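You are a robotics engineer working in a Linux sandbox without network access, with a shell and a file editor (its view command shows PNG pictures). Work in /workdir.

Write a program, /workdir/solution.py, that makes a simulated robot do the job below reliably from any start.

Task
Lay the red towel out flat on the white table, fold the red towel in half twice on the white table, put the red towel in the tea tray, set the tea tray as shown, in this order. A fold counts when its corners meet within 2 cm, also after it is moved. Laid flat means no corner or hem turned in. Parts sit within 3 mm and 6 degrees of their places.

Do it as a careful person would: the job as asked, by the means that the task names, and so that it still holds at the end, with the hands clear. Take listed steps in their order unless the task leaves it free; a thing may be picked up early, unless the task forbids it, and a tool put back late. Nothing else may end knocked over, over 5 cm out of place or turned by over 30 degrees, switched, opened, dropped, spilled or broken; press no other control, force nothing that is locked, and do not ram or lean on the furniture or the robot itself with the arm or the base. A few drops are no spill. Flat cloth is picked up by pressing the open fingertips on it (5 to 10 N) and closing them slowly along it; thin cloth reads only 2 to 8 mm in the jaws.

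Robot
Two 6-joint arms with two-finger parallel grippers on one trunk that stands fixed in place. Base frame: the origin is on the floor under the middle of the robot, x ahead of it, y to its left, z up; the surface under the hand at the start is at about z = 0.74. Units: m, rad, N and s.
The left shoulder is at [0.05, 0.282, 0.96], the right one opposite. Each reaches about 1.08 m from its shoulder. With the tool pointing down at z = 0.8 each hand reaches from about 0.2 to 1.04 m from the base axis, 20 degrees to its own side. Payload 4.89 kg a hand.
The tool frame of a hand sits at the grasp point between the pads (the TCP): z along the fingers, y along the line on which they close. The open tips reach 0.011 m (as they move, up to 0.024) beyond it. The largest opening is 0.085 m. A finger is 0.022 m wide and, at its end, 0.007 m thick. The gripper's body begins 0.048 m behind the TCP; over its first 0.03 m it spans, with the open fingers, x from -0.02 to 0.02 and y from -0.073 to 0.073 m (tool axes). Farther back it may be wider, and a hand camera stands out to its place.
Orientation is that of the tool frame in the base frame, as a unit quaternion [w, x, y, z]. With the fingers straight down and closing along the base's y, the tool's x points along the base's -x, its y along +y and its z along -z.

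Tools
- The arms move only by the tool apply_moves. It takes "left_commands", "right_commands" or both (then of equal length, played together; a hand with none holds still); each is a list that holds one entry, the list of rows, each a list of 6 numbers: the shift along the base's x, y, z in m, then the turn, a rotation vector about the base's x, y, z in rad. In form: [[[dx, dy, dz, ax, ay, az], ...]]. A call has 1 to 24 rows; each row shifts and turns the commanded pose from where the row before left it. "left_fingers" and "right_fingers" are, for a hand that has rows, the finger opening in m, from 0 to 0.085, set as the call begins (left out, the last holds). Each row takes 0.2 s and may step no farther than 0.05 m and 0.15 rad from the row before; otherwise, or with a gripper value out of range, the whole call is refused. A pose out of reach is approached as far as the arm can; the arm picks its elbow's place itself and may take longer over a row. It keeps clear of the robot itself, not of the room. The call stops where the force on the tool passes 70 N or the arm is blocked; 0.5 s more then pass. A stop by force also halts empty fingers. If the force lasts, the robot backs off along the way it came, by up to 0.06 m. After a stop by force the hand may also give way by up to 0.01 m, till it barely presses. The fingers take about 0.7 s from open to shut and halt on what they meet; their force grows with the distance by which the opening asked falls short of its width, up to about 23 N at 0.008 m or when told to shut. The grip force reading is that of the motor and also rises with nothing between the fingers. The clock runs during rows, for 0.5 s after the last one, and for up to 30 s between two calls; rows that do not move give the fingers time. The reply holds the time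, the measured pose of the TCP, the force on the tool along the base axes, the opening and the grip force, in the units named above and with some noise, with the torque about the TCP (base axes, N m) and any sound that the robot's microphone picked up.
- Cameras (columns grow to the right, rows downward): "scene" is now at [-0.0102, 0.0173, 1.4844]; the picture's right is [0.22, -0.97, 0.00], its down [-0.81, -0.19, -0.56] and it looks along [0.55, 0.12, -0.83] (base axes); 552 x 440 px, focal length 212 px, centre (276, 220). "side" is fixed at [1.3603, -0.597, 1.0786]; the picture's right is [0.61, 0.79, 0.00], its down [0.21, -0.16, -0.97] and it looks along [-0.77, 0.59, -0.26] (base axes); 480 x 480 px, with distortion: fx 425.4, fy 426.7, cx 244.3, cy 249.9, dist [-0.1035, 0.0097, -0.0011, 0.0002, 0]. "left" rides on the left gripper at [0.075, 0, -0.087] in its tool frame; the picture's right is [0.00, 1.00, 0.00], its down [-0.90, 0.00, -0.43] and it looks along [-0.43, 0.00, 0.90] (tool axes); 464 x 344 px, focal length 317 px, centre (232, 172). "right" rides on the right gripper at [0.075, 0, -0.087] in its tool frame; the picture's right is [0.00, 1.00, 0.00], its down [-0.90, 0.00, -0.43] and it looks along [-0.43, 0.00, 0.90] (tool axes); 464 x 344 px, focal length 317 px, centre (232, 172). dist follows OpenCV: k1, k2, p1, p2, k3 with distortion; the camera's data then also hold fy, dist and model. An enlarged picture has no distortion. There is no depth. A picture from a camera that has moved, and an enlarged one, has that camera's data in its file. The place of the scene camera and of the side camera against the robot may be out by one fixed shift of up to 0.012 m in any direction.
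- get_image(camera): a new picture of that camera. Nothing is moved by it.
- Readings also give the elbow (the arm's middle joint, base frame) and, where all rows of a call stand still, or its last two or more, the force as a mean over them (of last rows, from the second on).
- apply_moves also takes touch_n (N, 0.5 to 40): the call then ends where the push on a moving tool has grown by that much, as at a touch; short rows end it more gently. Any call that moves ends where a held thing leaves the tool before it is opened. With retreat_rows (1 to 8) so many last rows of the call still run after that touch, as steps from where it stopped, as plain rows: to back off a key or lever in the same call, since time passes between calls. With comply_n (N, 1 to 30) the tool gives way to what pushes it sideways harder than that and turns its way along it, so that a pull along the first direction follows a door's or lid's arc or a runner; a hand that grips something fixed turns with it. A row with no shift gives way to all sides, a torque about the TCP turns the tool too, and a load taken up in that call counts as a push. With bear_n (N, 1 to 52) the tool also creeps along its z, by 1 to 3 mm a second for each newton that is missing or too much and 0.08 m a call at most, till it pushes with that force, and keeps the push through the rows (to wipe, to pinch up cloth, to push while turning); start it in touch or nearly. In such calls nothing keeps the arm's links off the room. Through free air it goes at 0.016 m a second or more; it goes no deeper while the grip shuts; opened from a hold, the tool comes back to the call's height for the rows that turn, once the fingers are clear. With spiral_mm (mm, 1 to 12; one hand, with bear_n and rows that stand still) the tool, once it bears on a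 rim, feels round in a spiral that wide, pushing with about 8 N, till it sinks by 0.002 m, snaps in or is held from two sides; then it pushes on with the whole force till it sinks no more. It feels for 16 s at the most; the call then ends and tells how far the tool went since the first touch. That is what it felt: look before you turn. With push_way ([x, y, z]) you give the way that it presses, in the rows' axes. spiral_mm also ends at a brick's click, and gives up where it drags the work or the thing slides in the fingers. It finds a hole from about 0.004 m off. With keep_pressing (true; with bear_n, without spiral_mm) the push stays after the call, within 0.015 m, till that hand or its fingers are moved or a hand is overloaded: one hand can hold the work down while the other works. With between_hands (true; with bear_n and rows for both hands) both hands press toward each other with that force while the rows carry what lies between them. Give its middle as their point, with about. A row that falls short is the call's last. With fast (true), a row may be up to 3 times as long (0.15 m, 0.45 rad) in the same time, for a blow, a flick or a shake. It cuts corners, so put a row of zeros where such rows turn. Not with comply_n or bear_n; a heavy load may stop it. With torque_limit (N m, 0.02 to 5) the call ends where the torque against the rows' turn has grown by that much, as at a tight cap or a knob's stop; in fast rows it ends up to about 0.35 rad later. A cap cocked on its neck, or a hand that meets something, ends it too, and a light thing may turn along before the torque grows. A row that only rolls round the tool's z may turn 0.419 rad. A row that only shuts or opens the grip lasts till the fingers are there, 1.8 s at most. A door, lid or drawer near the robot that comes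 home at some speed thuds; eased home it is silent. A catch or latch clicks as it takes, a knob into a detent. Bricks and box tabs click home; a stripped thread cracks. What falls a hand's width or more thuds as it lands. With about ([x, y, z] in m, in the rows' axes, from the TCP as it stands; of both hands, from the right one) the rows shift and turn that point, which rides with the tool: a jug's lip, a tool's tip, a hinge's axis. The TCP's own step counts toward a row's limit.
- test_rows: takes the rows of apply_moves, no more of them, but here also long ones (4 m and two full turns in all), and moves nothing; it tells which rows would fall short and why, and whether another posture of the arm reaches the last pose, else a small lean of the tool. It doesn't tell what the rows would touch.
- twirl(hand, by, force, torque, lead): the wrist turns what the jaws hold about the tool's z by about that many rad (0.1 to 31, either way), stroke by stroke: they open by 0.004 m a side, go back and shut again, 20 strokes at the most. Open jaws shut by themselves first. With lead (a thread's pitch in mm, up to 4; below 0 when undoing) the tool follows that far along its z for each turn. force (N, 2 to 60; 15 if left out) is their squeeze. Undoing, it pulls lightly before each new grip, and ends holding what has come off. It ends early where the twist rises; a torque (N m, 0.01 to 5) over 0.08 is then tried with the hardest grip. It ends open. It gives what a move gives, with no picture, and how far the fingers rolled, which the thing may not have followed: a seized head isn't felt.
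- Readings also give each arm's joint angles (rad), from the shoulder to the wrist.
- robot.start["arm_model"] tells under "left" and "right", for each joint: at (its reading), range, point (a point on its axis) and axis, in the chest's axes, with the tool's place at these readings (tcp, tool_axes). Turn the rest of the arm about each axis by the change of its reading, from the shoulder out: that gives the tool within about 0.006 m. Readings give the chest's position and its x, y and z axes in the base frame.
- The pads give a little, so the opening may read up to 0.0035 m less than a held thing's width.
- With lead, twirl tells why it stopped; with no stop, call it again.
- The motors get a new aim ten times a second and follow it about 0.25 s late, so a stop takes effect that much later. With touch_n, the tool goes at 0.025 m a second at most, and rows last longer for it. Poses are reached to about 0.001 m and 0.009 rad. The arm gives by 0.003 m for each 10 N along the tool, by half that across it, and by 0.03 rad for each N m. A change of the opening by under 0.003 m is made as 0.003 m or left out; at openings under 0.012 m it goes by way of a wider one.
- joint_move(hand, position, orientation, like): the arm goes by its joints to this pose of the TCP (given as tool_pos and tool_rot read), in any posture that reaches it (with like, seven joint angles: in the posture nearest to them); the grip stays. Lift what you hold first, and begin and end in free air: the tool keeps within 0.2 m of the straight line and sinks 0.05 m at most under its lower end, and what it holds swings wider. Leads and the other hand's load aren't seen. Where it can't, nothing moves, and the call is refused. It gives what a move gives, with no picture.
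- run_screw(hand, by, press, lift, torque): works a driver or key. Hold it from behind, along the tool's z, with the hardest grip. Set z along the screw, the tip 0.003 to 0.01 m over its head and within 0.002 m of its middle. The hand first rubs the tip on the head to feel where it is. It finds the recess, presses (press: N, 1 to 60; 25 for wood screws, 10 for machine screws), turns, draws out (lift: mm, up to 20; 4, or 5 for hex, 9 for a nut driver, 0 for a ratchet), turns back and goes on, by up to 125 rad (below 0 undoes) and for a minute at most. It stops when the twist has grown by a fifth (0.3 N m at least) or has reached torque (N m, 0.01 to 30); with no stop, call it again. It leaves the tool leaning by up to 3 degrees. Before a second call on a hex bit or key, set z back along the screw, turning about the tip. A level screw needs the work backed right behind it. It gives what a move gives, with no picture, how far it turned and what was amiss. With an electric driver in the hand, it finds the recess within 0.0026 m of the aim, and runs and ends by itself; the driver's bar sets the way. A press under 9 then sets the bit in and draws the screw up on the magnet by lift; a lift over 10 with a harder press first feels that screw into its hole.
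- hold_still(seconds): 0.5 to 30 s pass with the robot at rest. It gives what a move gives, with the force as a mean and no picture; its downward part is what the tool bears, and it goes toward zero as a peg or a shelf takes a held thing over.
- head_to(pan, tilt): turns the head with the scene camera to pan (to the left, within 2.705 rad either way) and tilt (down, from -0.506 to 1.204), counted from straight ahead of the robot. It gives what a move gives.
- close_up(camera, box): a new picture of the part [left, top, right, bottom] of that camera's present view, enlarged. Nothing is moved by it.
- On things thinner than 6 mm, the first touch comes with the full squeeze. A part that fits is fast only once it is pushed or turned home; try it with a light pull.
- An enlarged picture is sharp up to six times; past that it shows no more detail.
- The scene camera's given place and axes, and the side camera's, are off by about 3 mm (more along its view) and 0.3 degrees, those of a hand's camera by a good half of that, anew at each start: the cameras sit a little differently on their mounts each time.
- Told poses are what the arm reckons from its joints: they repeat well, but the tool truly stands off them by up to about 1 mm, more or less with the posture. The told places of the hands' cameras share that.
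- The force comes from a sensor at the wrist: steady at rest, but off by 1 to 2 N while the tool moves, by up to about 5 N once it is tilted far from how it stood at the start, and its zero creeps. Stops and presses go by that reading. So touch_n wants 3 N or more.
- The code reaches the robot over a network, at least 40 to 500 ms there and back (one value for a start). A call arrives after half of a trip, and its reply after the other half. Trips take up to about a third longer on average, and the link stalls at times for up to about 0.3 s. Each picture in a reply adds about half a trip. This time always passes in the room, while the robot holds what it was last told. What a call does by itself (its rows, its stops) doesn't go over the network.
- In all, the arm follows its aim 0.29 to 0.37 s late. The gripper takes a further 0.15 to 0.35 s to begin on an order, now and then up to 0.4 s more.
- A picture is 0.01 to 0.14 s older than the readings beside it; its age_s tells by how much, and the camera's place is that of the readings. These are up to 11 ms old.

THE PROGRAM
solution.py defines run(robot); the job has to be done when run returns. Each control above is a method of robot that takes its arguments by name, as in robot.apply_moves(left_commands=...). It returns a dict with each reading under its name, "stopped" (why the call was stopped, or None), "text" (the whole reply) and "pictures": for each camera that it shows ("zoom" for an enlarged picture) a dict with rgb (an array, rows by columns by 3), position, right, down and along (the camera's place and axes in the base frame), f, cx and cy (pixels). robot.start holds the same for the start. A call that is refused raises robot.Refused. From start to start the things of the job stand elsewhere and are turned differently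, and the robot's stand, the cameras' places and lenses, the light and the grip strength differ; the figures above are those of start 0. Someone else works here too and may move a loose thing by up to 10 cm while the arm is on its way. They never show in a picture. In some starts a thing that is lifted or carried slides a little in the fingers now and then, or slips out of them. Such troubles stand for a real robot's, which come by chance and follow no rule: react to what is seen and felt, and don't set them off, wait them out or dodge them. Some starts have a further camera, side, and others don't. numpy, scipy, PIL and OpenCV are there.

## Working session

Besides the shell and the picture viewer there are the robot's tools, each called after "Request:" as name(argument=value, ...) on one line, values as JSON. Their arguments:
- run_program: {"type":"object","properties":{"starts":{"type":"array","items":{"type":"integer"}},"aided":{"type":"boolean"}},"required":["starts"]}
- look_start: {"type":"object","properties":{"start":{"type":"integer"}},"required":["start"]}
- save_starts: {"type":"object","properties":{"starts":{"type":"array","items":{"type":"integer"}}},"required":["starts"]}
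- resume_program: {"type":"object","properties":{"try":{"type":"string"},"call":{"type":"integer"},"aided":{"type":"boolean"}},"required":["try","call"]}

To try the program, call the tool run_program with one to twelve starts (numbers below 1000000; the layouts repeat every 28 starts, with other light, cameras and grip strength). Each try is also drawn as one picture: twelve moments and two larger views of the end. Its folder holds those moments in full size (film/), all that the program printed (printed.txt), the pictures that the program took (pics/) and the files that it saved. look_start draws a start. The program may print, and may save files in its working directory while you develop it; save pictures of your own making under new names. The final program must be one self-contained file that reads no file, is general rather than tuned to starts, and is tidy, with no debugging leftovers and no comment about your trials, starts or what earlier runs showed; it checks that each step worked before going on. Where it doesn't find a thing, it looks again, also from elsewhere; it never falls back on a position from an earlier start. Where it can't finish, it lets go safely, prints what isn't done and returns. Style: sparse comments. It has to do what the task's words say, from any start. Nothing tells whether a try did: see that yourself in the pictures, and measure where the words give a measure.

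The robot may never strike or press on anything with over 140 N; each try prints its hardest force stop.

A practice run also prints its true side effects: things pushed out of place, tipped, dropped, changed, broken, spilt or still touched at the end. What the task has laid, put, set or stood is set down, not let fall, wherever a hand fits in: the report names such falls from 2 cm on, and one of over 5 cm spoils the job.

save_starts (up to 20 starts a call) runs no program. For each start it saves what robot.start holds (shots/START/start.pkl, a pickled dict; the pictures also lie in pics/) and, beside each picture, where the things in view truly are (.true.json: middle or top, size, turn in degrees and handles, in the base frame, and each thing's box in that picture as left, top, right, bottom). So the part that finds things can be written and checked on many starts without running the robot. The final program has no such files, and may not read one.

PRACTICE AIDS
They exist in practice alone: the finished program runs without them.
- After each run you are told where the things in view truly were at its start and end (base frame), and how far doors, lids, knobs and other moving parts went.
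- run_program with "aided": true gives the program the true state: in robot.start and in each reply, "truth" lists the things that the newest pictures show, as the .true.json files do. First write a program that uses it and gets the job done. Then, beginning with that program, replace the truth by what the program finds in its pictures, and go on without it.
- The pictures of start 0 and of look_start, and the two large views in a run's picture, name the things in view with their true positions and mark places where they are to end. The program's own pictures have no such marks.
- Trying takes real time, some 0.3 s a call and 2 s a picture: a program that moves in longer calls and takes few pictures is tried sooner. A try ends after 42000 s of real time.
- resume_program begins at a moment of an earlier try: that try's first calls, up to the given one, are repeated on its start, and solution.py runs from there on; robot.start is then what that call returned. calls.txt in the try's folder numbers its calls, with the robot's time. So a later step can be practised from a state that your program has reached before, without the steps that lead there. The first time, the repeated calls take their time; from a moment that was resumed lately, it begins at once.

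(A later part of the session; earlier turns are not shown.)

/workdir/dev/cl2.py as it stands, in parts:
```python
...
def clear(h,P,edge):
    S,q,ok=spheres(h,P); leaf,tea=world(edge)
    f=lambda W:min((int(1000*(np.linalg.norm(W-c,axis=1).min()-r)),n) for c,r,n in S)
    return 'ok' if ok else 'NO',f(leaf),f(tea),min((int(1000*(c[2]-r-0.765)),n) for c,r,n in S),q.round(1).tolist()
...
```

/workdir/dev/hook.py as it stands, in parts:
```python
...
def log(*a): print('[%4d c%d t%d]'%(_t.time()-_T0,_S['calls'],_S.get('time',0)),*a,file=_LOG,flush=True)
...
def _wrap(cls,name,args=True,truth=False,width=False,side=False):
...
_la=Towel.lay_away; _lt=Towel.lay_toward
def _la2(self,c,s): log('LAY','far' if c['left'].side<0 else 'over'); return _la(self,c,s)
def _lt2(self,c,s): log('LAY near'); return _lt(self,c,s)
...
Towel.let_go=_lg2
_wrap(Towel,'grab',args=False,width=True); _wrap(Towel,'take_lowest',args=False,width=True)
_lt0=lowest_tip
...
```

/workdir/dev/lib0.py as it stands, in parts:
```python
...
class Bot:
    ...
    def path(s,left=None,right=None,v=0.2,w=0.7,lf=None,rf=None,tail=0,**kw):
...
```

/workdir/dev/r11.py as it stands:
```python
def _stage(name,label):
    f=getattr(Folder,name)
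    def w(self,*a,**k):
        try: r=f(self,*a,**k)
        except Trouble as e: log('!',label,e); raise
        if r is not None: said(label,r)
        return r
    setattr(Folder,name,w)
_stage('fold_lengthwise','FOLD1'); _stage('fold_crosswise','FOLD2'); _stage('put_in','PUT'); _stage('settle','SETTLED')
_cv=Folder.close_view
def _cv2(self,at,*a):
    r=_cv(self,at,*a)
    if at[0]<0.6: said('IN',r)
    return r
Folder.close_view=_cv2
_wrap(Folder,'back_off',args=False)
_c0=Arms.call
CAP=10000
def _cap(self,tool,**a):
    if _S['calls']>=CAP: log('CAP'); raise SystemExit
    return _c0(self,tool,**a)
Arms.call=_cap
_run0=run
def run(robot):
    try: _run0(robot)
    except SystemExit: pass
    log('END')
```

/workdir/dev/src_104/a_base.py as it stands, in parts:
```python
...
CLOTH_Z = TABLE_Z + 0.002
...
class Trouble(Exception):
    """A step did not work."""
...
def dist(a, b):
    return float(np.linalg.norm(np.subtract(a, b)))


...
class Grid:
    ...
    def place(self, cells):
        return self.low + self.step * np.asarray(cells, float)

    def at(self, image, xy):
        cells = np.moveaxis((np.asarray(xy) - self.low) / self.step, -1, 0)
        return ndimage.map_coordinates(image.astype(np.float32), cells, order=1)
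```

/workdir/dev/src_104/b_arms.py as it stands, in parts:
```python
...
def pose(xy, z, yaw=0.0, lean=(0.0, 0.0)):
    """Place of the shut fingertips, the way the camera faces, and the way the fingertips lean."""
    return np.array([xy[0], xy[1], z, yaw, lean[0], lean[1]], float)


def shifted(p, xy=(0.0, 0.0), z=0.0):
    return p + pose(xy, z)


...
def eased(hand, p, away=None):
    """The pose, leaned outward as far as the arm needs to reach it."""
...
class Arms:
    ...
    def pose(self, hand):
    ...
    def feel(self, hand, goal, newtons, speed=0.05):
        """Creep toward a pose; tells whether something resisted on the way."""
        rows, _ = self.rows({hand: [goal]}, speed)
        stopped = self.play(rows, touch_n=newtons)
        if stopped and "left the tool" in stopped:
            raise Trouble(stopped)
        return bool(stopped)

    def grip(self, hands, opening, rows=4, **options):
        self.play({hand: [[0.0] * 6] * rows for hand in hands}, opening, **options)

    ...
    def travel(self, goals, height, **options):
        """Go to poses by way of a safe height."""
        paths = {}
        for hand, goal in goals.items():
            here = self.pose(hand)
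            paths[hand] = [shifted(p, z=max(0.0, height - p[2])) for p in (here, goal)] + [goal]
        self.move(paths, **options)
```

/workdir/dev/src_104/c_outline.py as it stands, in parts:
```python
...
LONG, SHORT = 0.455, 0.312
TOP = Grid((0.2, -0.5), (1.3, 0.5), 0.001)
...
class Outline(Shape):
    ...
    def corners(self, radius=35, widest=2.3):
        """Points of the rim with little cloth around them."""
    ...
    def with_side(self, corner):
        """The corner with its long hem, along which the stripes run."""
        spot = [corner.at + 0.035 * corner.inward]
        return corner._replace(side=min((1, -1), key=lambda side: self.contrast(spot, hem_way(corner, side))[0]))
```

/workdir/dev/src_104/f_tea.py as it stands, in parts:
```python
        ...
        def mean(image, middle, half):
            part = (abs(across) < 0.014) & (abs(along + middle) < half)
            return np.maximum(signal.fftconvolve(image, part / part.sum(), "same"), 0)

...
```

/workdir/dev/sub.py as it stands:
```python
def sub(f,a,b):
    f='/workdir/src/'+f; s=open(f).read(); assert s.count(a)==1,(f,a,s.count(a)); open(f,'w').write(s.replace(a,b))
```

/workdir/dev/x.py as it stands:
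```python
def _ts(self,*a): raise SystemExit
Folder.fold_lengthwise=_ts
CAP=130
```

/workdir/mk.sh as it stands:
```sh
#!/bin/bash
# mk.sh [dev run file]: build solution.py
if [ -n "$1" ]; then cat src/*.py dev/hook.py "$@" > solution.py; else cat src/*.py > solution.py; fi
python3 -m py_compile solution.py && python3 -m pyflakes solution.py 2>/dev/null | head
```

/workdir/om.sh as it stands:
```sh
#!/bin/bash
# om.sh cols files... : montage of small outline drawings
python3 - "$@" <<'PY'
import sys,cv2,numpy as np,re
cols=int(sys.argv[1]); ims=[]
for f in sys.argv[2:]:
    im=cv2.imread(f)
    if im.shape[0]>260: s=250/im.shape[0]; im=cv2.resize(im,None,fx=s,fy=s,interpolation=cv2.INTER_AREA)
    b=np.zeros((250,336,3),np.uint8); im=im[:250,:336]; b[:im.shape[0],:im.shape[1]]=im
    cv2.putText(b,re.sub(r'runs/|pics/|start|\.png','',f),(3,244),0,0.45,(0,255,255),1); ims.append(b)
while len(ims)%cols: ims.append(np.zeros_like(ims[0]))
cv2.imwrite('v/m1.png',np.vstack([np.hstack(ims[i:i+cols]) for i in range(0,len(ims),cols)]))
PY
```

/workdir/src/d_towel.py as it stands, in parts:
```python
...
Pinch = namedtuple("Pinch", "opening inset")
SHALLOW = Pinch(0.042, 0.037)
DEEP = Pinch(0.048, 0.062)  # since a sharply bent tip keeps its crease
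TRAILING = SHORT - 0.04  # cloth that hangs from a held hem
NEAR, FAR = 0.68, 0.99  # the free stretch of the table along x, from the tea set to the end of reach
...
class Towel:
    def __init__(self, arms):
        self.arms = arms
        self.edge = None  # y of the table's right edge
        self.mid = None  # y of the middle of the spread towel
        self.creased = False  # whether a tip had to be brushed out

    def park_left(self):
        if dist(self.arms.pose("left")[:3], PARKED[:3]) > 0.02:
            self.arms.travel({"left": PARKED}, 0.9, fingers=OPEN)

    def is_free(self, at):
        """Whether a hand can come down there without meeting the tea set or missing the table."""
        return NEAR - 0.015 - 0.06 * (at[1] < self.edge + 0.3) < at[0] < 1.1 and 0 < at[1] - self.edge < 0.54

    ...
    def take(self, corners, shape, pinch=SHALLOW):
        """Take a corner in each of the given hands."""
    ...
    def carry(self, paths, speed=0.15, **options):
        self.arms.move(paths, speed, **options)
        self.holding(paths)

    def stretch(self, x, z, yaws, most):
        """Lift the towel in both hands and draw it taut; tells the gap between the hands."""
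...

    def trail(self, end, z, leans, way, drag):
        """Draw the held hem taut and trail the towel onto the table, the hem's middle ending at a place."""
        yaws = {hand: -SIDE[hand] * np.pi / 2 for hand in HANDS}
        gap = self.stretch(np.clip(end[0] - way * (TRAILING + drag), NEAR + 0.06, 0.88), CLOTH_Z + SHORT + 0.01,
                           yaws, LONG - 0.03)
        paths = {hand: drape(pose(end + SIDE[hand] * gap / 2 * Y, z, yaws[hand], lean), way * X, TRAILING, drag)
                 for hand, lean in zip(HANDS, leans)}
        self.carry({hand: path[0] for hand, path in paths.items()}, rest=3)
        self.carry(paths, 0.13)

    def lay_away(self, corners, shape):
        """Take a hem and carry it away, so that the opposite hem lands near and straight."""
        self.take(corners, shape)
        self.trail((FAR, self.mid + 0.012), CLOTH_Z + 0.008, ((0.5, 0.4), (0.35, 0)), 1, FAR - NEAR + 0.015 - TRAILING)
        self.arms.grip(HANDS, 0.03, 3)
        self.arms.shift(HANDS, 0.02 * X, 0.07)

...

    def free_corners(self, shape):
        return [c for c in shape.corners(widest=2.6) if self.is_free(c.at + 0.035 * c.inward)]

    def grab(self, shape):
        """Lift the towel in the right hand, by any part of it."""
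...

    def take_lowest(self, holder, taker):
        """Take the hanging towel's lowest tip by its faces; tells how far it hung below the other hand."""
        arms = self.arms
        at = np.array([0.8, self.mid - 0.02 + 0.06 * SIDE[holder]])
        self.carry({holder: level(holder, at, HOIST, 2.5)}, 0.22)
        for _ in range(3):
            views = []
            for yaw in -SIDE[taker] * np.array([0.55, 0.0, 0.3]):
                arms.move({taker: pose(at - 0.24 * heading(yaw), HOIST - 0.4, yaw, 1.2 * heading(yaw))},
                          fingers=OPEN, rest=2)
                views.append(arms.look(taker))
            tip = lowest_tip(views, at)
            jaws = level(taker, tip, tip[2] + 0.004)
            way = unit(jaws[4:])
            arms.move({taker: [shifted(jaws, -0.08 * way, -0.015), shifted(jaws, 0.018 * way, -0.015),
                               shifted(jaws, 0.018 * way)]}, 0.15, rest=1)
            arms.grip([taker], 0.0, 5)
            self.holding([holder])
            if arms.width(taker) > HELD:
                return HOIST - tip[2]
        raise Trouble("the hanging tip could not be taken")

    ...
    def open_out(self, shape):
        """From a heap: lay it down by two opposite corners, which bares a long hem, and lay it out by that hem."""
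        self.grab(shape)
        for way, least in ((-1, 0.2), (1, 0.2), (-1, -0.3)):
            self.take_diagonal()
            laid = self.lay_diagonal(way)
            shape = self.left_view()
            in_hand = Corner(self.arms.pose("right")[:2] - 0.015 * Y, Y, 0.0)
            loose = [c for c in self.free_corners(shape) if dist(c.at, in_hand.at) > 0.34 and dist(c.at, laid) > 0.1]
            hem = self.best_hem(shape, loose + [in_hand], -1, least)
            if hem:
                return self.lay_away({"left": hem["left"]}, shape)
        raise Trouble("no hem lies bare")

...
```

Request:
run_program(starts=[100,101,102,103], aided=true)

```text
start 100: the program ran to its end; ended at 213 s after 80 calls; force stops 0; side effects: tt towel is still touched; picture: runs/110_start100/film.png
truly, at the start (base frame, m): red towel middle [0.93, -0.049, 0.768], its own corners [[0.955, -0.044, 0.741], [1.036, -0.049, 0.741], [0.87, -0.022, 0.755], [0.772, -0.105, 0.743]], 17% lying open; white table top [0.87, 0.085, 0.74], turned 0.0 degrees; tea tray top [0.395, -0.138, 0.744], turned 0.0 degrees; glass holder middle [0.347, 0.111, 0.755], turned -88.0 degrees; gold-rimmed tea glass middle [0.256, 0.119, 0.78], turned 77.0 degrees; glass holder middle [0.444, 0.107, 0.755], turned 107.0 degrees; gold-rimmed tea glass middle [0.365, 0.206, 0.78], turned -4.0 degrees; glass holder middle [0.552, 0.2, 0.755], turned 160.0 degrees; gold-rimmed tea glass middle [0.446, 0.199, 0.78], turned -6.0 degrees; sugar shaker middle [0.528, 0.112, 0.772], turned -17.0 degrees; tea tray leaflet middle [0.44, 0.344, 0.873], turned 0.0 degrees; tea tray middle [0.395, -0.095, 0.752], turned 0.0 degrees; upholstery button middle [0.52, 0.5, 0.806], turned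 90.0 degrees; button press lever middle [0.375, 0.582, 1.125], turned to -0.0 degrees (shut 0.0, open 80.0); button press ram middle [0.36, 0.55, 0.896], slid to 0.0 (shut 0.0, open 0.042); upholstery button middle [0.52, 0.545, 0.806], turned 90.0 degrees
truly, at the end (base frame, m): red towel middle [0.852, -0.033, 0.743], its own corners [[0.999, 0.194, 0.742], [0.712, 0.196, 0.741], [0.714, -0.264, 0.74], [0.999, -0.258, 0.741]], 89% lying open; white table top [0.87, 0.085, 0.74], turned 0.0 degrees; tea tray top [0.395, -0.138, 0.744], turned 0.0 degrees; glass holder middle [0.347, 0.111, 0.755], turned -88.0 degrees; gold-rimmed tea glass middle [0.256, 0.119, 0.78], turned 77.0 degrees; glass holder middle [0.444, 0.107, 0.755], turned 107.0 degrees; gold-rimmed tea glass middle [0.365, 0.206, 0.78], turned -4.0 degrees; glass holder middle [0.552, 0.2, 0.755], turned 160.0 degrees; gold-rimmed tea glass middle [0.446, 0.199, 0.78], turned -6.0 degrees; sugar shaker middle [0.528, 0.112, 0.772], turned -17.0 degrees; tea tray leaflet middle [0.44, 0.344, 0.873], turned 0.0 degrees; tea tray middle [0.395, -0.095, 0.752], turned 0.0 degrees; upholstery button middle [0.52, 0.5, 0.806], turned 90.0 degrees; fixings tray middle [0.66, 0.57, 0.82], turned 90.0 degrees; hex nut middle [0.641, 0.582, 0.809], turned 91.0 degrees; upholstery button middle [0.52, 0.545, 0.806], turned 90.0 degrees
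truly, parts that move: button press lever turns from 0 (shut) to 80 (open) degrees: -0 at the start, -0 to -0 on the way, -0 at the end; button press ram slides from 0 (shut) to 42 (open) mm: 0 at the start, 0 to 0 on the way, 0 at the end

start 101: the program ran to its end; ended at 182 s after 80 calls; force stops 0; side effects: tt towel is still touched; picture: runs/110_start101/film.png
truly, at the start (base frame, m): red towel middle [0.93, -0.099, 0.768], its own corners [[0.955, -0.094, 0.741], [1.036, -0.099, 0.741], [0.87, -0.072, 0.755], [0.772, -0.155, 0.743]], 17% lying open; white table top [0.87, 0.035, 0.74], turned 0.0 degrees; tea tray top [0.395, -0.188, 0.744], turned 0.0 degrees; glass holder middle [0.256, 0.053, 0.755], turned -4.0 degrees; gold-rimmed tea glass middle [0.28, 0.132, 0.78], turned -14.0 degrees; glass holder middle [0.343, 0.052, 0.755], turned -3.0 degrees; gold-rimmed tea glass middle [0.395, 0.134, 0.78], turned -36.0 degrees; glass holder middle [0.503, 0.129, 0.755], turned -72.0 degrees; gold-rimmed tea glass middle [0.591, 0.137, 0.78], turned 113.0 degrees; sugar shaker middle [0.468, 0.046, 0.772], turned -7.0 degrees; tea tray leaflet middle [0.436, 0.303, 0.873], turned -1.0 degrees; upholstery button middle [0.52, 0.45, 0.806], turned 90.0 degrees; button press ram middle [0.36, 0.5, 0.896], slid to 0.0 (shut 0.0, open 0.042); tea tray middle [0.395, -0.145, 0.752], turned 0.0 degrees; upholstery button middle [0.52, 0.495, 0.806], turned 90.0 degrees; button press lever middle [0.375, 0.532, 1.125], turned to -0.0 degrees (shut 0.0, open 80.0)
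truly, at the end (base frame, m): red towel middle [0.849, -0.08, 0.743], its own corners [[1.0, 0.147, 0.742], [0.719, 0.149, 0.741], [0.72, -0.306, 0.741], [0.998, -0.308, 0.744]], 90% lying open; white table top [0.87, 0.035, 0.74], turned 0.0 degrees; tea tray top [0.395, -0.188, 0.744], turned 0.0 degrees; glass holder middle [0.256, 0.053, 0.755], turned -4.0 degrees; gold-rimmed tea glass middle [0.28, 0.132, 0.78], turned -14.0 degrees; glass holder middle [0.343, 0.052, 0.755], turned -3.0 degrees; gold-rimmed tea glass middle [0.395, 0.134, 0.78], turned -36.0 degrees; glass holder middle [0.503, 0.129, 0.755], turned -72.0 degrees; gold-rimmed tea glass middle [0.591, 0.137, 0.78], turned 113.0 degrees; sugar shaker middle [0.468, 0.046, 0.772], turned -7.0 degrees; tea tray leaflet middle [0.436, 0.303, 0.873], turned -1.0 degrees; tea tray middle [0.395, -0.145, 0.752], turned 0.0 degrees; upholstery button middle [0.52, 0.45, 0.806], turned 90.0 degrees; fixings tray middle [0.66, 0.52, 0.82], turned 90.0 degrees; hex nut middle [0.641, 0.532, 0.809], turned 91.0 degrees; upholstery button middle [0.52, 0.495, 0.806], turned 90.0 degrees
truly, parts that move: button press ram slides from 0 (shut) to 42 (open) mm: 0 at the start, 0 to 0 on the way, 0 at the end; button press lever turns from 0 (shut) to 80 (open) degrees: -0 at the start, -0 to -0 on the way, -0 at the end

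start 102: the program ran to its end; ended at 202 s after 80 calls; force stops 0; side effects: tt towel is still touched; picture: runs/110_start102/film.png
truly, at the start (base frame, m): red towel middle [0.93, -0.049, 0.768], its own corners [[0.955, -0.044, 0.741], [1.036, -0.049, 0.741], [0.87, -0.022, 0.755], [0.772, -0.105, 0.743]], 17% lying open; white table top [0.87, 0.085, 0.74], turned 0.0 degrees; tea tray top [0.395, -0.138, 0.744], turned 0.0 degrees; glass holder middle [0.252, 0.124, 0.755], turned 74.0 degrees; gold-rimmed tea glass middle [0.269, 0.2, 0.78], turned 6.0 degrees; glass holder middle [0.35, 0.123, 0.755], turned 100.0 degrees; gold-rimmed tea glass middle [0.444, 0.203, 0.78], turned -96.0 degrees; glass holder middle [0.429, 0.112, 0.755], turned -79.0 degrees; gold-rimmed tea glass middle [0.518, 0.192, 0.78], turned 86.0 degrees; sugar shaker middle [0.518, 0.107, 0.772], turned 83.0 degrees; tea tray leaflet middle [0.44, 0.344, 0.873], turned 0.0 degrees; upholstery button middle [0.52, 0.5, 0.806], turned 90.0 degrees; upholstery button middle [0.52, 0.545, 0.806], turned 90.0 degrees; fixings tray middle [0.66, 0.57, 0.82], turned 90.0 degrees; hex nut middle [0.641, 0.582, 0.809], turned 91.0 degrees; button press ram middle [0.36, 0.55, 0.896], slid to 0.0 (shut 0.0, open 0.042)
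truly, at the end (base frame, m): red towel middle [1.098, -0.035, 0.938], its own corners [[1.085, 0.194, 0.794], [1.098, 0.192, 1.034], [1.091, -0.262, 1.031], [1.102, -0.257, 0.789]], 13% lying open; white table top [0.87, 0.085, 0.74], turned 0.0 degrees; tea tray top [0.395, -0.138, 0.744], turned 0.0 degrees; glass holder middle [0.252, 0.124, 0.755], turned 74.0 degrees; gold-rimmed tea glass middle [0.269, 0.2, 0.78], turned 6.0 degrees; glass holder middle [0.35, 0.123, 0.755], turned 100.0 degrees; gold-rimmed tea glass middle [0.444, 0.203, 0.78], turned -96.0 degrees; glass holder middle [0.429, 0.112, 0.755], turned -79.0 degrees; gold-rimmed tea glass middle [0.518, 0.192, 0.78], turned 86.0 degrees; sugar shaker middle [0.518, 0.107, 0.772], turned 83.0 degrees; purple t-shirt middle [1.346, -0.089, 0.79], its own corners (two of the hem, then the upper outer ends) [[1.304, 0.069, 0.788], [1.396, 0.067, 0.789], [1.447, -0.036, 0.789], [1.246, -0.032, 0.789]], the middle of its top edge [1.35, 0.094, 0.781], 29% lying open; folded purple t-shirt middle [1.341, -0.073, 0.769], turned 1.0 degrees
truly, parts that move: button press ram slides from 0 (shut) to 42 (open) mm: 0 at the start, 0 to 0 on the way, 0 at the end; button press lever turns from 0 (shut) to 80 (open) degrees: -0 at the start, -0 to -0 on the way, -0 at the end

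start 103: the program ran to its end; ended at 177 s after 80 calls; force stops 0; side effects: tt towel is still touched; picture: runs/110_start103/film.png
truly, at the start (base frame, m): red towel middle [0.93, -0.049, 0.768], its own corners [[0.955, -0.044, 0.741], [1.036, -0.049, 0.741], [0.87, -0.022, 0.755], [0.772, -0.105, 0.743]], 17% lying open; white table top [0.87, 0.085, 0.74], turned 0.0 degrees; tea tray top [0.395, -0.138, 0.744], turned 0.0 degrees; glass holder middle [0.247, 0.101, 0.755], turned 1.0 degrees; gold-rimmed tea glass middle [0.284, 0.184, 0.78], turned -70.0 degrees; glass holder middle [0.314, 0.096, 0.755], turned -7.0 degrees; gold-rimmed tea glass middle [0.433, 0.187, 0.78], turned -9.0 degrees; glass holder middle [0.462, 0.103, 0.755], turned -99.0 degrees; gold-rimmed tea glass middle [0.53, 0.188, 0.78], turned -102.0 degrees; sugar shaker middle [0.55, 0.113, 0.772], turned -7.0 degrees; tea tray leaflet middle [0.445, 0.334, 0.873], turned 1.0 degrees; button press lever middle [0.375, 0.582, 1.125], turned to -0.0 degrees (shut 0.0, open 80.0); upholstery button middle [0.52, 0.5, 0.806], turned 90.0 degrees; button press ram middle [0.36, 0.55, 0.896], slid to 0.0 (shut 0.0, open 0.042); upholstery button middle [0.52, 0.545, 0.806], turned 90.0 degrees; hex nut middle [0.64, 0.544, 0.809], turned 90.0 degrees
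truly, at the end (base frame, m): red towel middle [0.85, -0.038, 0.743], its own corners [[0.998, 0.192, 0.741], [0.711, 0.19, 0.741], [0.715, -0.267, 0.741], [0.979, -0.248, 0.741]], 91% lying open; white table top [0.87, 0.085, 0.74], turned 0.0 degrees; tea tray top [0.395, -0.138, 0.744], turned 0.0 degrees; glass holder middle [0.247, 0.101, 0.755], turned 1.0 degrees; gold-rimmed tea glass middle [0.284, 0.184, 0.78], turned -70.0 degrees; glass holder middle [0.314, 0.096, 0.755], turned -7.0 degrees; gold-rimmed tea glass middle [0.433, 0.187, 0.78], turned -9.0 degrees; glass holder middle [0.462, 0.103, 0.755], turned -99.0 degrees; gold-rimmed tea glass middle [0.53, 0.188, 0.78], turned -102.0 degrees; sugar shaker middle [0.55, 0.113, 0.772], turned -7.0 degrees; tea tray leaflet middle [0.445, 0.334, 0.873], turned 1.0 degrees; tea tray middle [0.395, -0.095, 0.752], turned 0.0 degrees; hex nut middle [0.64, 0.544, 0.809], turned 90.0 degrees; upholstery button middle [0.52, 0.5, 0.806], turned 90.0 degrees; fixings tray middle [0.66, 0.57, 0.82], turned 90.0 degrees; hex nut middle [0.641, 0.582, 0.809], turned 92.0 degrees
truly, parts that move: button press lever turns from 0 (shut) to 80 (open) degrees: -0 at the start, -0 to -0 on the way, -0 at the end; button press ram slides from 0 (shut) to 42 (open) mm: 0 at the start, 0 to 0 on the way, 0 at the end
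```

```bash
cd /workdir; for s in 100 101 102 103; do echo == $s; grep -v -E "open_out|> pinch|inspect" runs/110_start$s/log.txt | sed -n 3,26p | sed -E 's/^\[ *[0-9]+ (c[0-9]+) t[0-9]+\]/\1/; s/sides \[[0-9, ]*\] top.*//' | cut -c1-150; done
```

```text
== 100
c10 < pinch [right] w 0.0853 0.0024 
c18 TIP b off [62, 57, -444] err [21, -15, 20] z [-420, -464, -198, -6]
c20 < take_lowest 0.4435 w 0.0016 0.0027 
c20 > hand_over right left
c30 TIP d off [-29, -26, -520] err [3, -2, 2] z [-254, 25, -407, -522]
c32 < take_lowest 0.5199 w 0.0016 0.0016 
c32 > lay_diagonal -1
c34 < stretch 0.5117 w 0.0016 0.0016 
c36 < lay_diagonal [0.73, 0.151]  
c38 < left_view O(0.602)  TRUE [[0.952, 0.015, 0.741], [0.672, 0.163, 0.741], [0.895, -0.208, 0.741], [0.731, -0.367, 0.774]] 
c38 < best_hem {l:C(0.949,0.017 in-2.84 a89 s-1), r:C(0.731,-0.376 in1.57 a0 s1)}  
c38 LAY far
c44 < pinch [left] w 0.0027 0.0016 
c46 < stretch 0.4243 w 0.0027 0.0016 
c52 < survey O(0.968)  TRUE [[1.023, 0.209, 0.75], [0.736, 0.214, 0.741], [0.72, -0.242, 0.741], [1.021, -0.231, 0.741]] 
c55 ST [305, 420, 287, 460] [11, 6, 2, 6] in [2, 0, 1, 1] z [1, 1, 10, 1] d [301, 440, 287, 456] b
c55 > brush O(0.968) 0
c62 < survey O(0.979)  TRUE [[1.022, 0.21, 0.749], [0.736, 0.214, 0.741], [0.719, -0.242, 0.741], [1.022, -0.231, 0.741]] 
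c65 ST [308, 419, 289, 459] [10, 7, 2, 6] in [1, 0, 1, 1] z [1, 1, 9, 1] d [303, 441, 286, 456] b
c65 < best_hem {l:C(0.736,0.214 in-0.92 a96 s1), r:C(0.720,-0.243 in0.90 a93 s-1)}  
c65 LAY near
c72 < pinch [left, right] w 0.0024 0.0027 
c74 < stretch 0.4232 w 0.0024 0.0027 
c80 CAP
== 101
c10 < pinch [right] w 0.0851 0.0024 
c18 TIP b off [49, 72, -444] err [28, -11, 20] z [-421, -464, -161, 4]
c20 < take_lowest 0.4438 w 0.0016 0.0024 
c20 > hand_over right left
c30 TIP d off [-41, -15, -514] err [-4, -1, 6] z [-245, 26, -408, -520]
c32 < take_lowest 0.5141 w 0.0016 0.0016 
c32 > lay_diagonal -1
c34 < stretch 0.5113 w 0.0016 0.0016 
c36 < lay_diagonal [0.73, 0.105]  
c38 < left_view O(0.580)  TRUE [[0.934, -0.027, 0.741], [0.651, 0.106, 0.745], [0.894, -0.255, 0.741], [0.73, -0.415, 0.758]] 
c38 < best_hem {l:C(0.933,-0.027 in-2.90 a88 s-1), r:C(0.730,-0.423 in1.57 a0 s1)}  
c38 LAY far
c44 < pinch [left] w 0.0029 0.0016 
c46 < stretch 0.4244 w 0.0029 0.0016 
c52 < survey O(0.994)  TRUE [[1.024, 0.16, 0.743], [0.722, 0.162, 0.742], [0.727, -0.295, 0.741], [1.024, -0.279, 0.741]] 
c55 ST [295, 426, 305, 456] [8, 3, 2, 6] in [1, 0, 0, 0] z [1, 1, 3, 2] d [297, 439, 302, 457] b
c55 > brush O(0.983) 0
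c62 < survey O(1.032)  TRUE [[1.022, 0.161, 0.744], [0.711, 0.154, 0.742], [0.718, -0.303, 0.741], [1.033, -0.282, 0.744]] 
c65 ST [310, 435, 307, 456] [4, 3, 1, 2] in [1, 0, 0, 0] z [1, 4, 4, 2] d [315, 443, 311, 457] G
c65 < best_hem {l:C(0.710,0.152 in-0.76 a96 s1), r:C(0.716,-0.304 in0.92 a93 s-1)}  
c65 LAY near
c72 < pinch [left, right] w 0.0024 0.0024 
c74 < stretch 0.4136 w 0.0024 0.0024 
c80 CAP
== 102
c10 < pinch [right] w 0.0852 0.0020 
c18 TIP b off [-50, 48, -465] err [15, 4, 9] z [-425, -474, -195, -34]
c20 < take_lowest 0.4655 w 0.0020 0.0020 
c20 > hand_over right left
c30 TIP d off [-32, -60, -506] err [-21, 0, 26] z [-251, 17, -424, -532]
c32 < take_lowest 0.5058 w 0.0020 0.0020 
c32 > lay_diagonal -1
c34 < stretch 0.5106 w 0.0020 0.0020 
c36 < lay_diagonal [0.73, 0.149]  
c38 < left_view O(0.558)  TRUE [[0.94, -0.002, 0.741], [0.659, 0.14, 0.741], [0.804, -0.254, 0.741], [0.733, -0.39, 0.75]] 
c38 < best_hem {l:C(0.941,-0.002 in-2.93 a90 s-1), r:C(0.731,-0.378 in1.57 a0 s1)}  
c38 LAY far
c44 < pinch [left] w 0.0029 0.0020 
c46 < stretch 0.4079 w 0.0029 0.0020 
c52 < survey O(0.824)  TRUE [[1.026, 0.199, 0.742], [0.729, 0.178, 0.741], [0.814, -0.27, 0.741], [1.007, -0.244, 0.747]] 
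c55 ST [196, 430, 305, 453] [8, 17, 6, 8] in [0, 0, 2, 0] z [1, 7, 2, 1] d [194, 443, 297, 455] b
c55 > brush O(0.816) 0
c60 > brush O(0.816) 3
c67 < survey O(0.837)  TRUE [[1.029, 0.197, 0.742], [0.728, 0.178, 0.741], [0.811, -0.273, 0.741], [1.005, -0.236, 0.746]] 
c70 ST [214, 422, 307, 458] [6, 12, 6, 8] in [0, 0, 2, 0] z [1, 6, 2, 1] d [197, 433, 301, 458] b
c70 < best_hem {l:C(0.730,0.176 in-0.65 a96 s1), r:C(0.812,-0.272 in1.05 a91 s-1)}  
c70 LAY near
c77 < pinch [left, right] w 0.0023 0.0023 
c79 < stretch 0.4165 w 0.0023 0.0023 
== 103
c10 < pinch [right] w 0.0853 0.0024 
c18 TIP b off [-71, 28, -470] err [9, 4, 3] z [-425, -473, -192, -56]
c20 < take_lowest 0.4701 w 0.0014 0.0024 
c20 > hand_over right left
c30 TIP d off [-61, -40, -529] err [9, 3, 1] z [-264, 3, -436, -530]
c32 < take_lowest 0.5288 w 0.0014 0.0014 
c32 > lay_diagonal -1
c34 < stretch 0.5109 w 0.0014 0.0014 
c36 < lay_diagonal [0.73, 0.151]  
c38 < left_view O(0.555)  TRUE [[0.927, 0.004, 0.741], [0.678, 0.141, 0.741], [0.91, -0.23, 0.741], [0.73, -0.362, 0.785]] 
c38 < best_hem {l:C(0.928,0.004 in-2.90 a91 s-1), r:C(0.730,-0.376 in1.57 a0 s1)}  
c38 LAY far
c44 < pinch [left] w 0.0027 0.0014 
c46 < stretch 0.4246 w 0.0027 0.0014 
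c52 < survey O(0.968)  TRUE [[1.025, 0.211, 0.741], [0.725, 0.209, 0.741], [0.729, -0.248, 0.743], [0.993, -0.223, 0.741]] 
c55 ST [279, 433, 316, 457] [3, 6, 2, 11] in [0, 0, 0, 0] z [3, 1, 1, 1] d [265, 435, 300, 457] b
c55 > brush O(0.981) 3
c62 < survey O(0.987)  TRUE [[1.025, 0.211, 0.741], [0.718, 0.21, 0.741], [0.729, -0.248, 0.743], [0.993, -0.223, 0.741]] 
c65 ST [284, 433, 320, 459] [2, 6, 4, 8] in [0, 0, 1, 0] z [3, 1, 1, 1] d [265, 435, 307, 458] b
c65 < best_hem {l:C(0.720,0.211 in-0.83 a94 s1), r:C(0.732,-0.246 in0.89 a91 s-1)}  
c65 LAY near
c72 < pinch [left, right] w 0.0024 0.0024 
c74 < stretch 0.4244 w 0.0024 0.0024 
c80 CAP
```

```bash
cd /workdir && python3 - <<'E'
import sys; sys.path.insert(0,'dev')
from sub import sub
sub('d_towel.py','DEEP = Pinch(0.048, 0.062)','DEEP = Pinch(0.04, 0.066)')
s=open('src/d_towel.py').read()
a=s.index('    def free_corners'); b=s.index('    def take_lowest')
s=s[:a]+'''    def free_corners(self, shape, widest=2.6):
        return [c for c in shape.corners(widest=widest) if self.is_free(c.at + 0.035 * c.inward)]

    def grab_anywhere(self, shape):
        arms = self.arms
        depth = cv2.distanceTransform(shape.mask.astype(np.uint8), cv2.DIST_L2, 5)
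        depth *= (TOP.y > self.edge + 0.02) & ((TOP.y < self.edge + 0.25) | (TOP.x[:, None] > NEAR))
        if not depth.any():
            raise Trouble("the towel is out of reach")
        spot = eased("right", pose(TOP.place(np.unravel_index(depth.argmax(), depth.shape)), CLOTH_Z))
        arms.travel({"right": shifted(spot, z=0.1)}, 0.9, fingers=0.05)
        arms.feel("right", shifted(spot, z=-0.01), 6)
        for opening in (0.05, 0.0):
            arms.grip(["right"], opening, 4, bear_n=8)

    def lift(self, shape):
        """Lift the towel in the right hand, by the part that juts out most."""
        tips = [c for c in self.free_corners(shape, 3.0) if self.is_free(c.at + DEEP.inset * c.inward)]
        self.park_left()
        if tips:
            first = min(tips, key=lambda c: c.angle - 6 * dist(c.at, shape.middle)
                        + 12 * max(0, c.at[0] - 0.95, c.at[1] - 0.15, self.mid - 0.23 - c.at[1])
                        + 3 * sum(dist(c.at, at) < 0.07 for at in self.shunned))
            self.shunned.append(first.at)
            self.take({"right": shape.with_side(first)}, shape, DEEP)
            self.shunned.clear()
        else:
            self.grab_anywhere(shape)
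        self.carry({"right": shifted(self.arms.pose("right"), z=0.4)}, 0.22)

'''+s[b:]
open('src/d_towel.py','w').write(s)
sub('d_towel.py','        self.grab(shape)\n','        self.lift(shape)\n')
sub('d_towel.py','''        self.creased = False''','''        self.shunned = []  # places where the towel could not be lifted
        self.creased = False''')
sub('d_towel.py','''shifted(jaws, 0.018 * way)]}, 0.15, rest=1)''','''shifted(jaws, 0.018 * way)]}, 0.15, 0.06, rest=1)''')
sub('d_towel.py','''        gap = self.stretch(np.clip(end[0] - way * (TRAILING + drag), NEAR + 0.06, 0.88), CLOTH_Z + SHORT + 0.01,
                           yaws, LONG - 0.03)''','''        gap = self.stretch(np.clip(end[0] - way * (TRAILING + drag), NEAR + 0.06, 0.88), CLOTH_Z + SHORT + 0.01,
                           yaws, most)''')
sub('d_towel.py','def trail(self, end, z, leans, way, drag):','def trail(self, end, z, leans, way, drag, most=LONG - 0.03):')
sub('d_towel.py','''    def lay_away(self, corners, shape):''','''    def lay_away(self, corners, shape, **options):''')
sub('d_towel.py','''1, FAR - NEAR + 0.015 - TRAILING)''','''1,
                   FAR - NEAR + 0.015 - TRAILING, **options)''')
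sub('d_towel.py','''self.lay_away({"left": hem["left"]}, shape)''','''self.lay_away({"left": hem["left"]}, shape, most=LONG)''')
s=open('dev/hook.py').read()
s=s.replace("_wrap(Towel,'grab',args=False,width=True)","_wrap(Towel,'grab_anywhere',args=False,width=True)").replace("def _la2(self,c,s): log('LAY','far' if c['left'].side<0 else 'over'); return _la(self,c,s)","def _la2(self,c,s,**k): log('LAY','far' if c['left'].side<0 else 'over'); return _la(self,c,s,**k)")
open('dev/hook.py','w').write(s)
E
./om.sh 4 $(for s in 100 101 102 103; do ls runs/110_start$s/o_*.png | sed -n '4p'; done) $(for s in 100 101 102 103; do ls runs/110_start$s/o_*.png | sed -n '7p'; done)
```

```text
(no output)
```

View /workdir/v/m1.png

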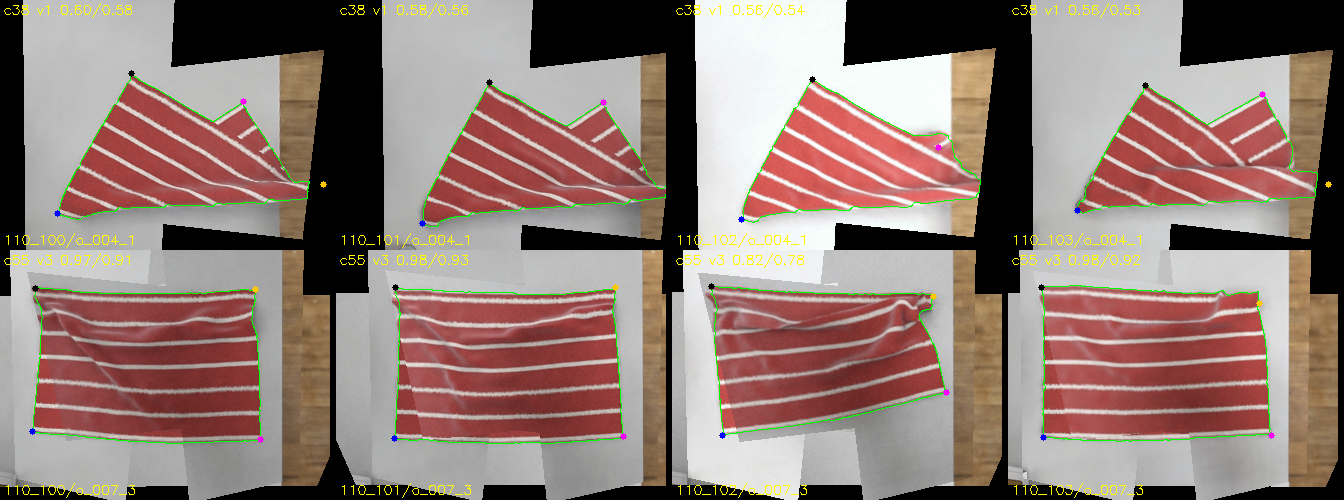

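```bash
cd /workdir && ./mk.sh dev/r11.py dev/x.py; cat > dev/mi.py <<'E'
import sys,re,glob,numpy as np,os
for d in sorted(glob.glob('runs/'+sys.argv[1])):
    if not os.path.exists(d+'/log.txt'): continue
    out=[]; c=None; last=''
    for l in open(d+'/log.txt'):
        m=re.search(r'TRUE (\[\[.*\]\])',l)
        if m: c=np.array(eval(m[1]))
        m=re.search(r'LAY (\w)|> (o)pen_out|> (b)rush \S+ (\d)|(HEAP)',l)
        if m: out.append('OPEN' if m[2] else 'B'+m[4] if m[3] else (m[1] or m[5]).upper()); last=out[-1]
        m=re.search(r'(FOLD\d|SETTLED|IN) at.* D (.*?) \(',l)
        if m: D=list(map(int,m[2].split())); out.append('%s=%d'%(m[1],max(D[2:4]) if m[1]=='FOLD1' else max(D)))
        m=re.search(r'TIP (\w) off (\[.*?\]) err (\[.*?\])',l)
        if m: out.append('%s%d~%d'%(m[1],-eval(m[2])[2],np.linalg.norm(eval(m[3]))))
        m=re.search(r'< take_lowest \S+ w ([\d.]+) ([\d.]+)',l)
        if m: out[-1]+=':%d/%d'%(round(float(m[1])*1e4),round(float(m[2])*1e4))
        m=re.search(r'< stretch ([\d.]+)',l)
        if m: out.append('s%d'%(float(m[1])*1000))
        m=re.search(r'< survey O\(([\d.]+)\)',l)
        if m and out: out.append('=%d'%(float(m[1])*100))
        if 'left the tool' in l and 'stop:' in l: out.append('DROP')
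        if '> let_go' in l: out.append('letgo')
        if 'grab_anywhere' in l: out.append('any')
        m=re.search(r'c(\d+) t(\d+)\] END',l)
        if m: out.append('c%s t%s'%m.groups())
        m=re.search(r'ST (\[.*?\]) (\[.*?\]) in (\[.*?\]) z (\[.*?\])',l)
        if m:
            dents,z=eval(m[2]),eval(m[4])
            o=np.argsort(np.arctan2(*(c[:,:2]-c[:,:2].mean(0)).T[::-1]))
            ks=range(4) if last[:1] in 'NB' else (0,3)
            out.append('('+' '.join('%s%d/%d'%('abcd'[o[k]],dents[k],z[k]) if dents[k]>=8 or z[k]>8 else 'abcd'[o[k]] for k in ks)+')')
    print(d.split('start')[1],' '.join(out))
E
```

```text
(no output)
```

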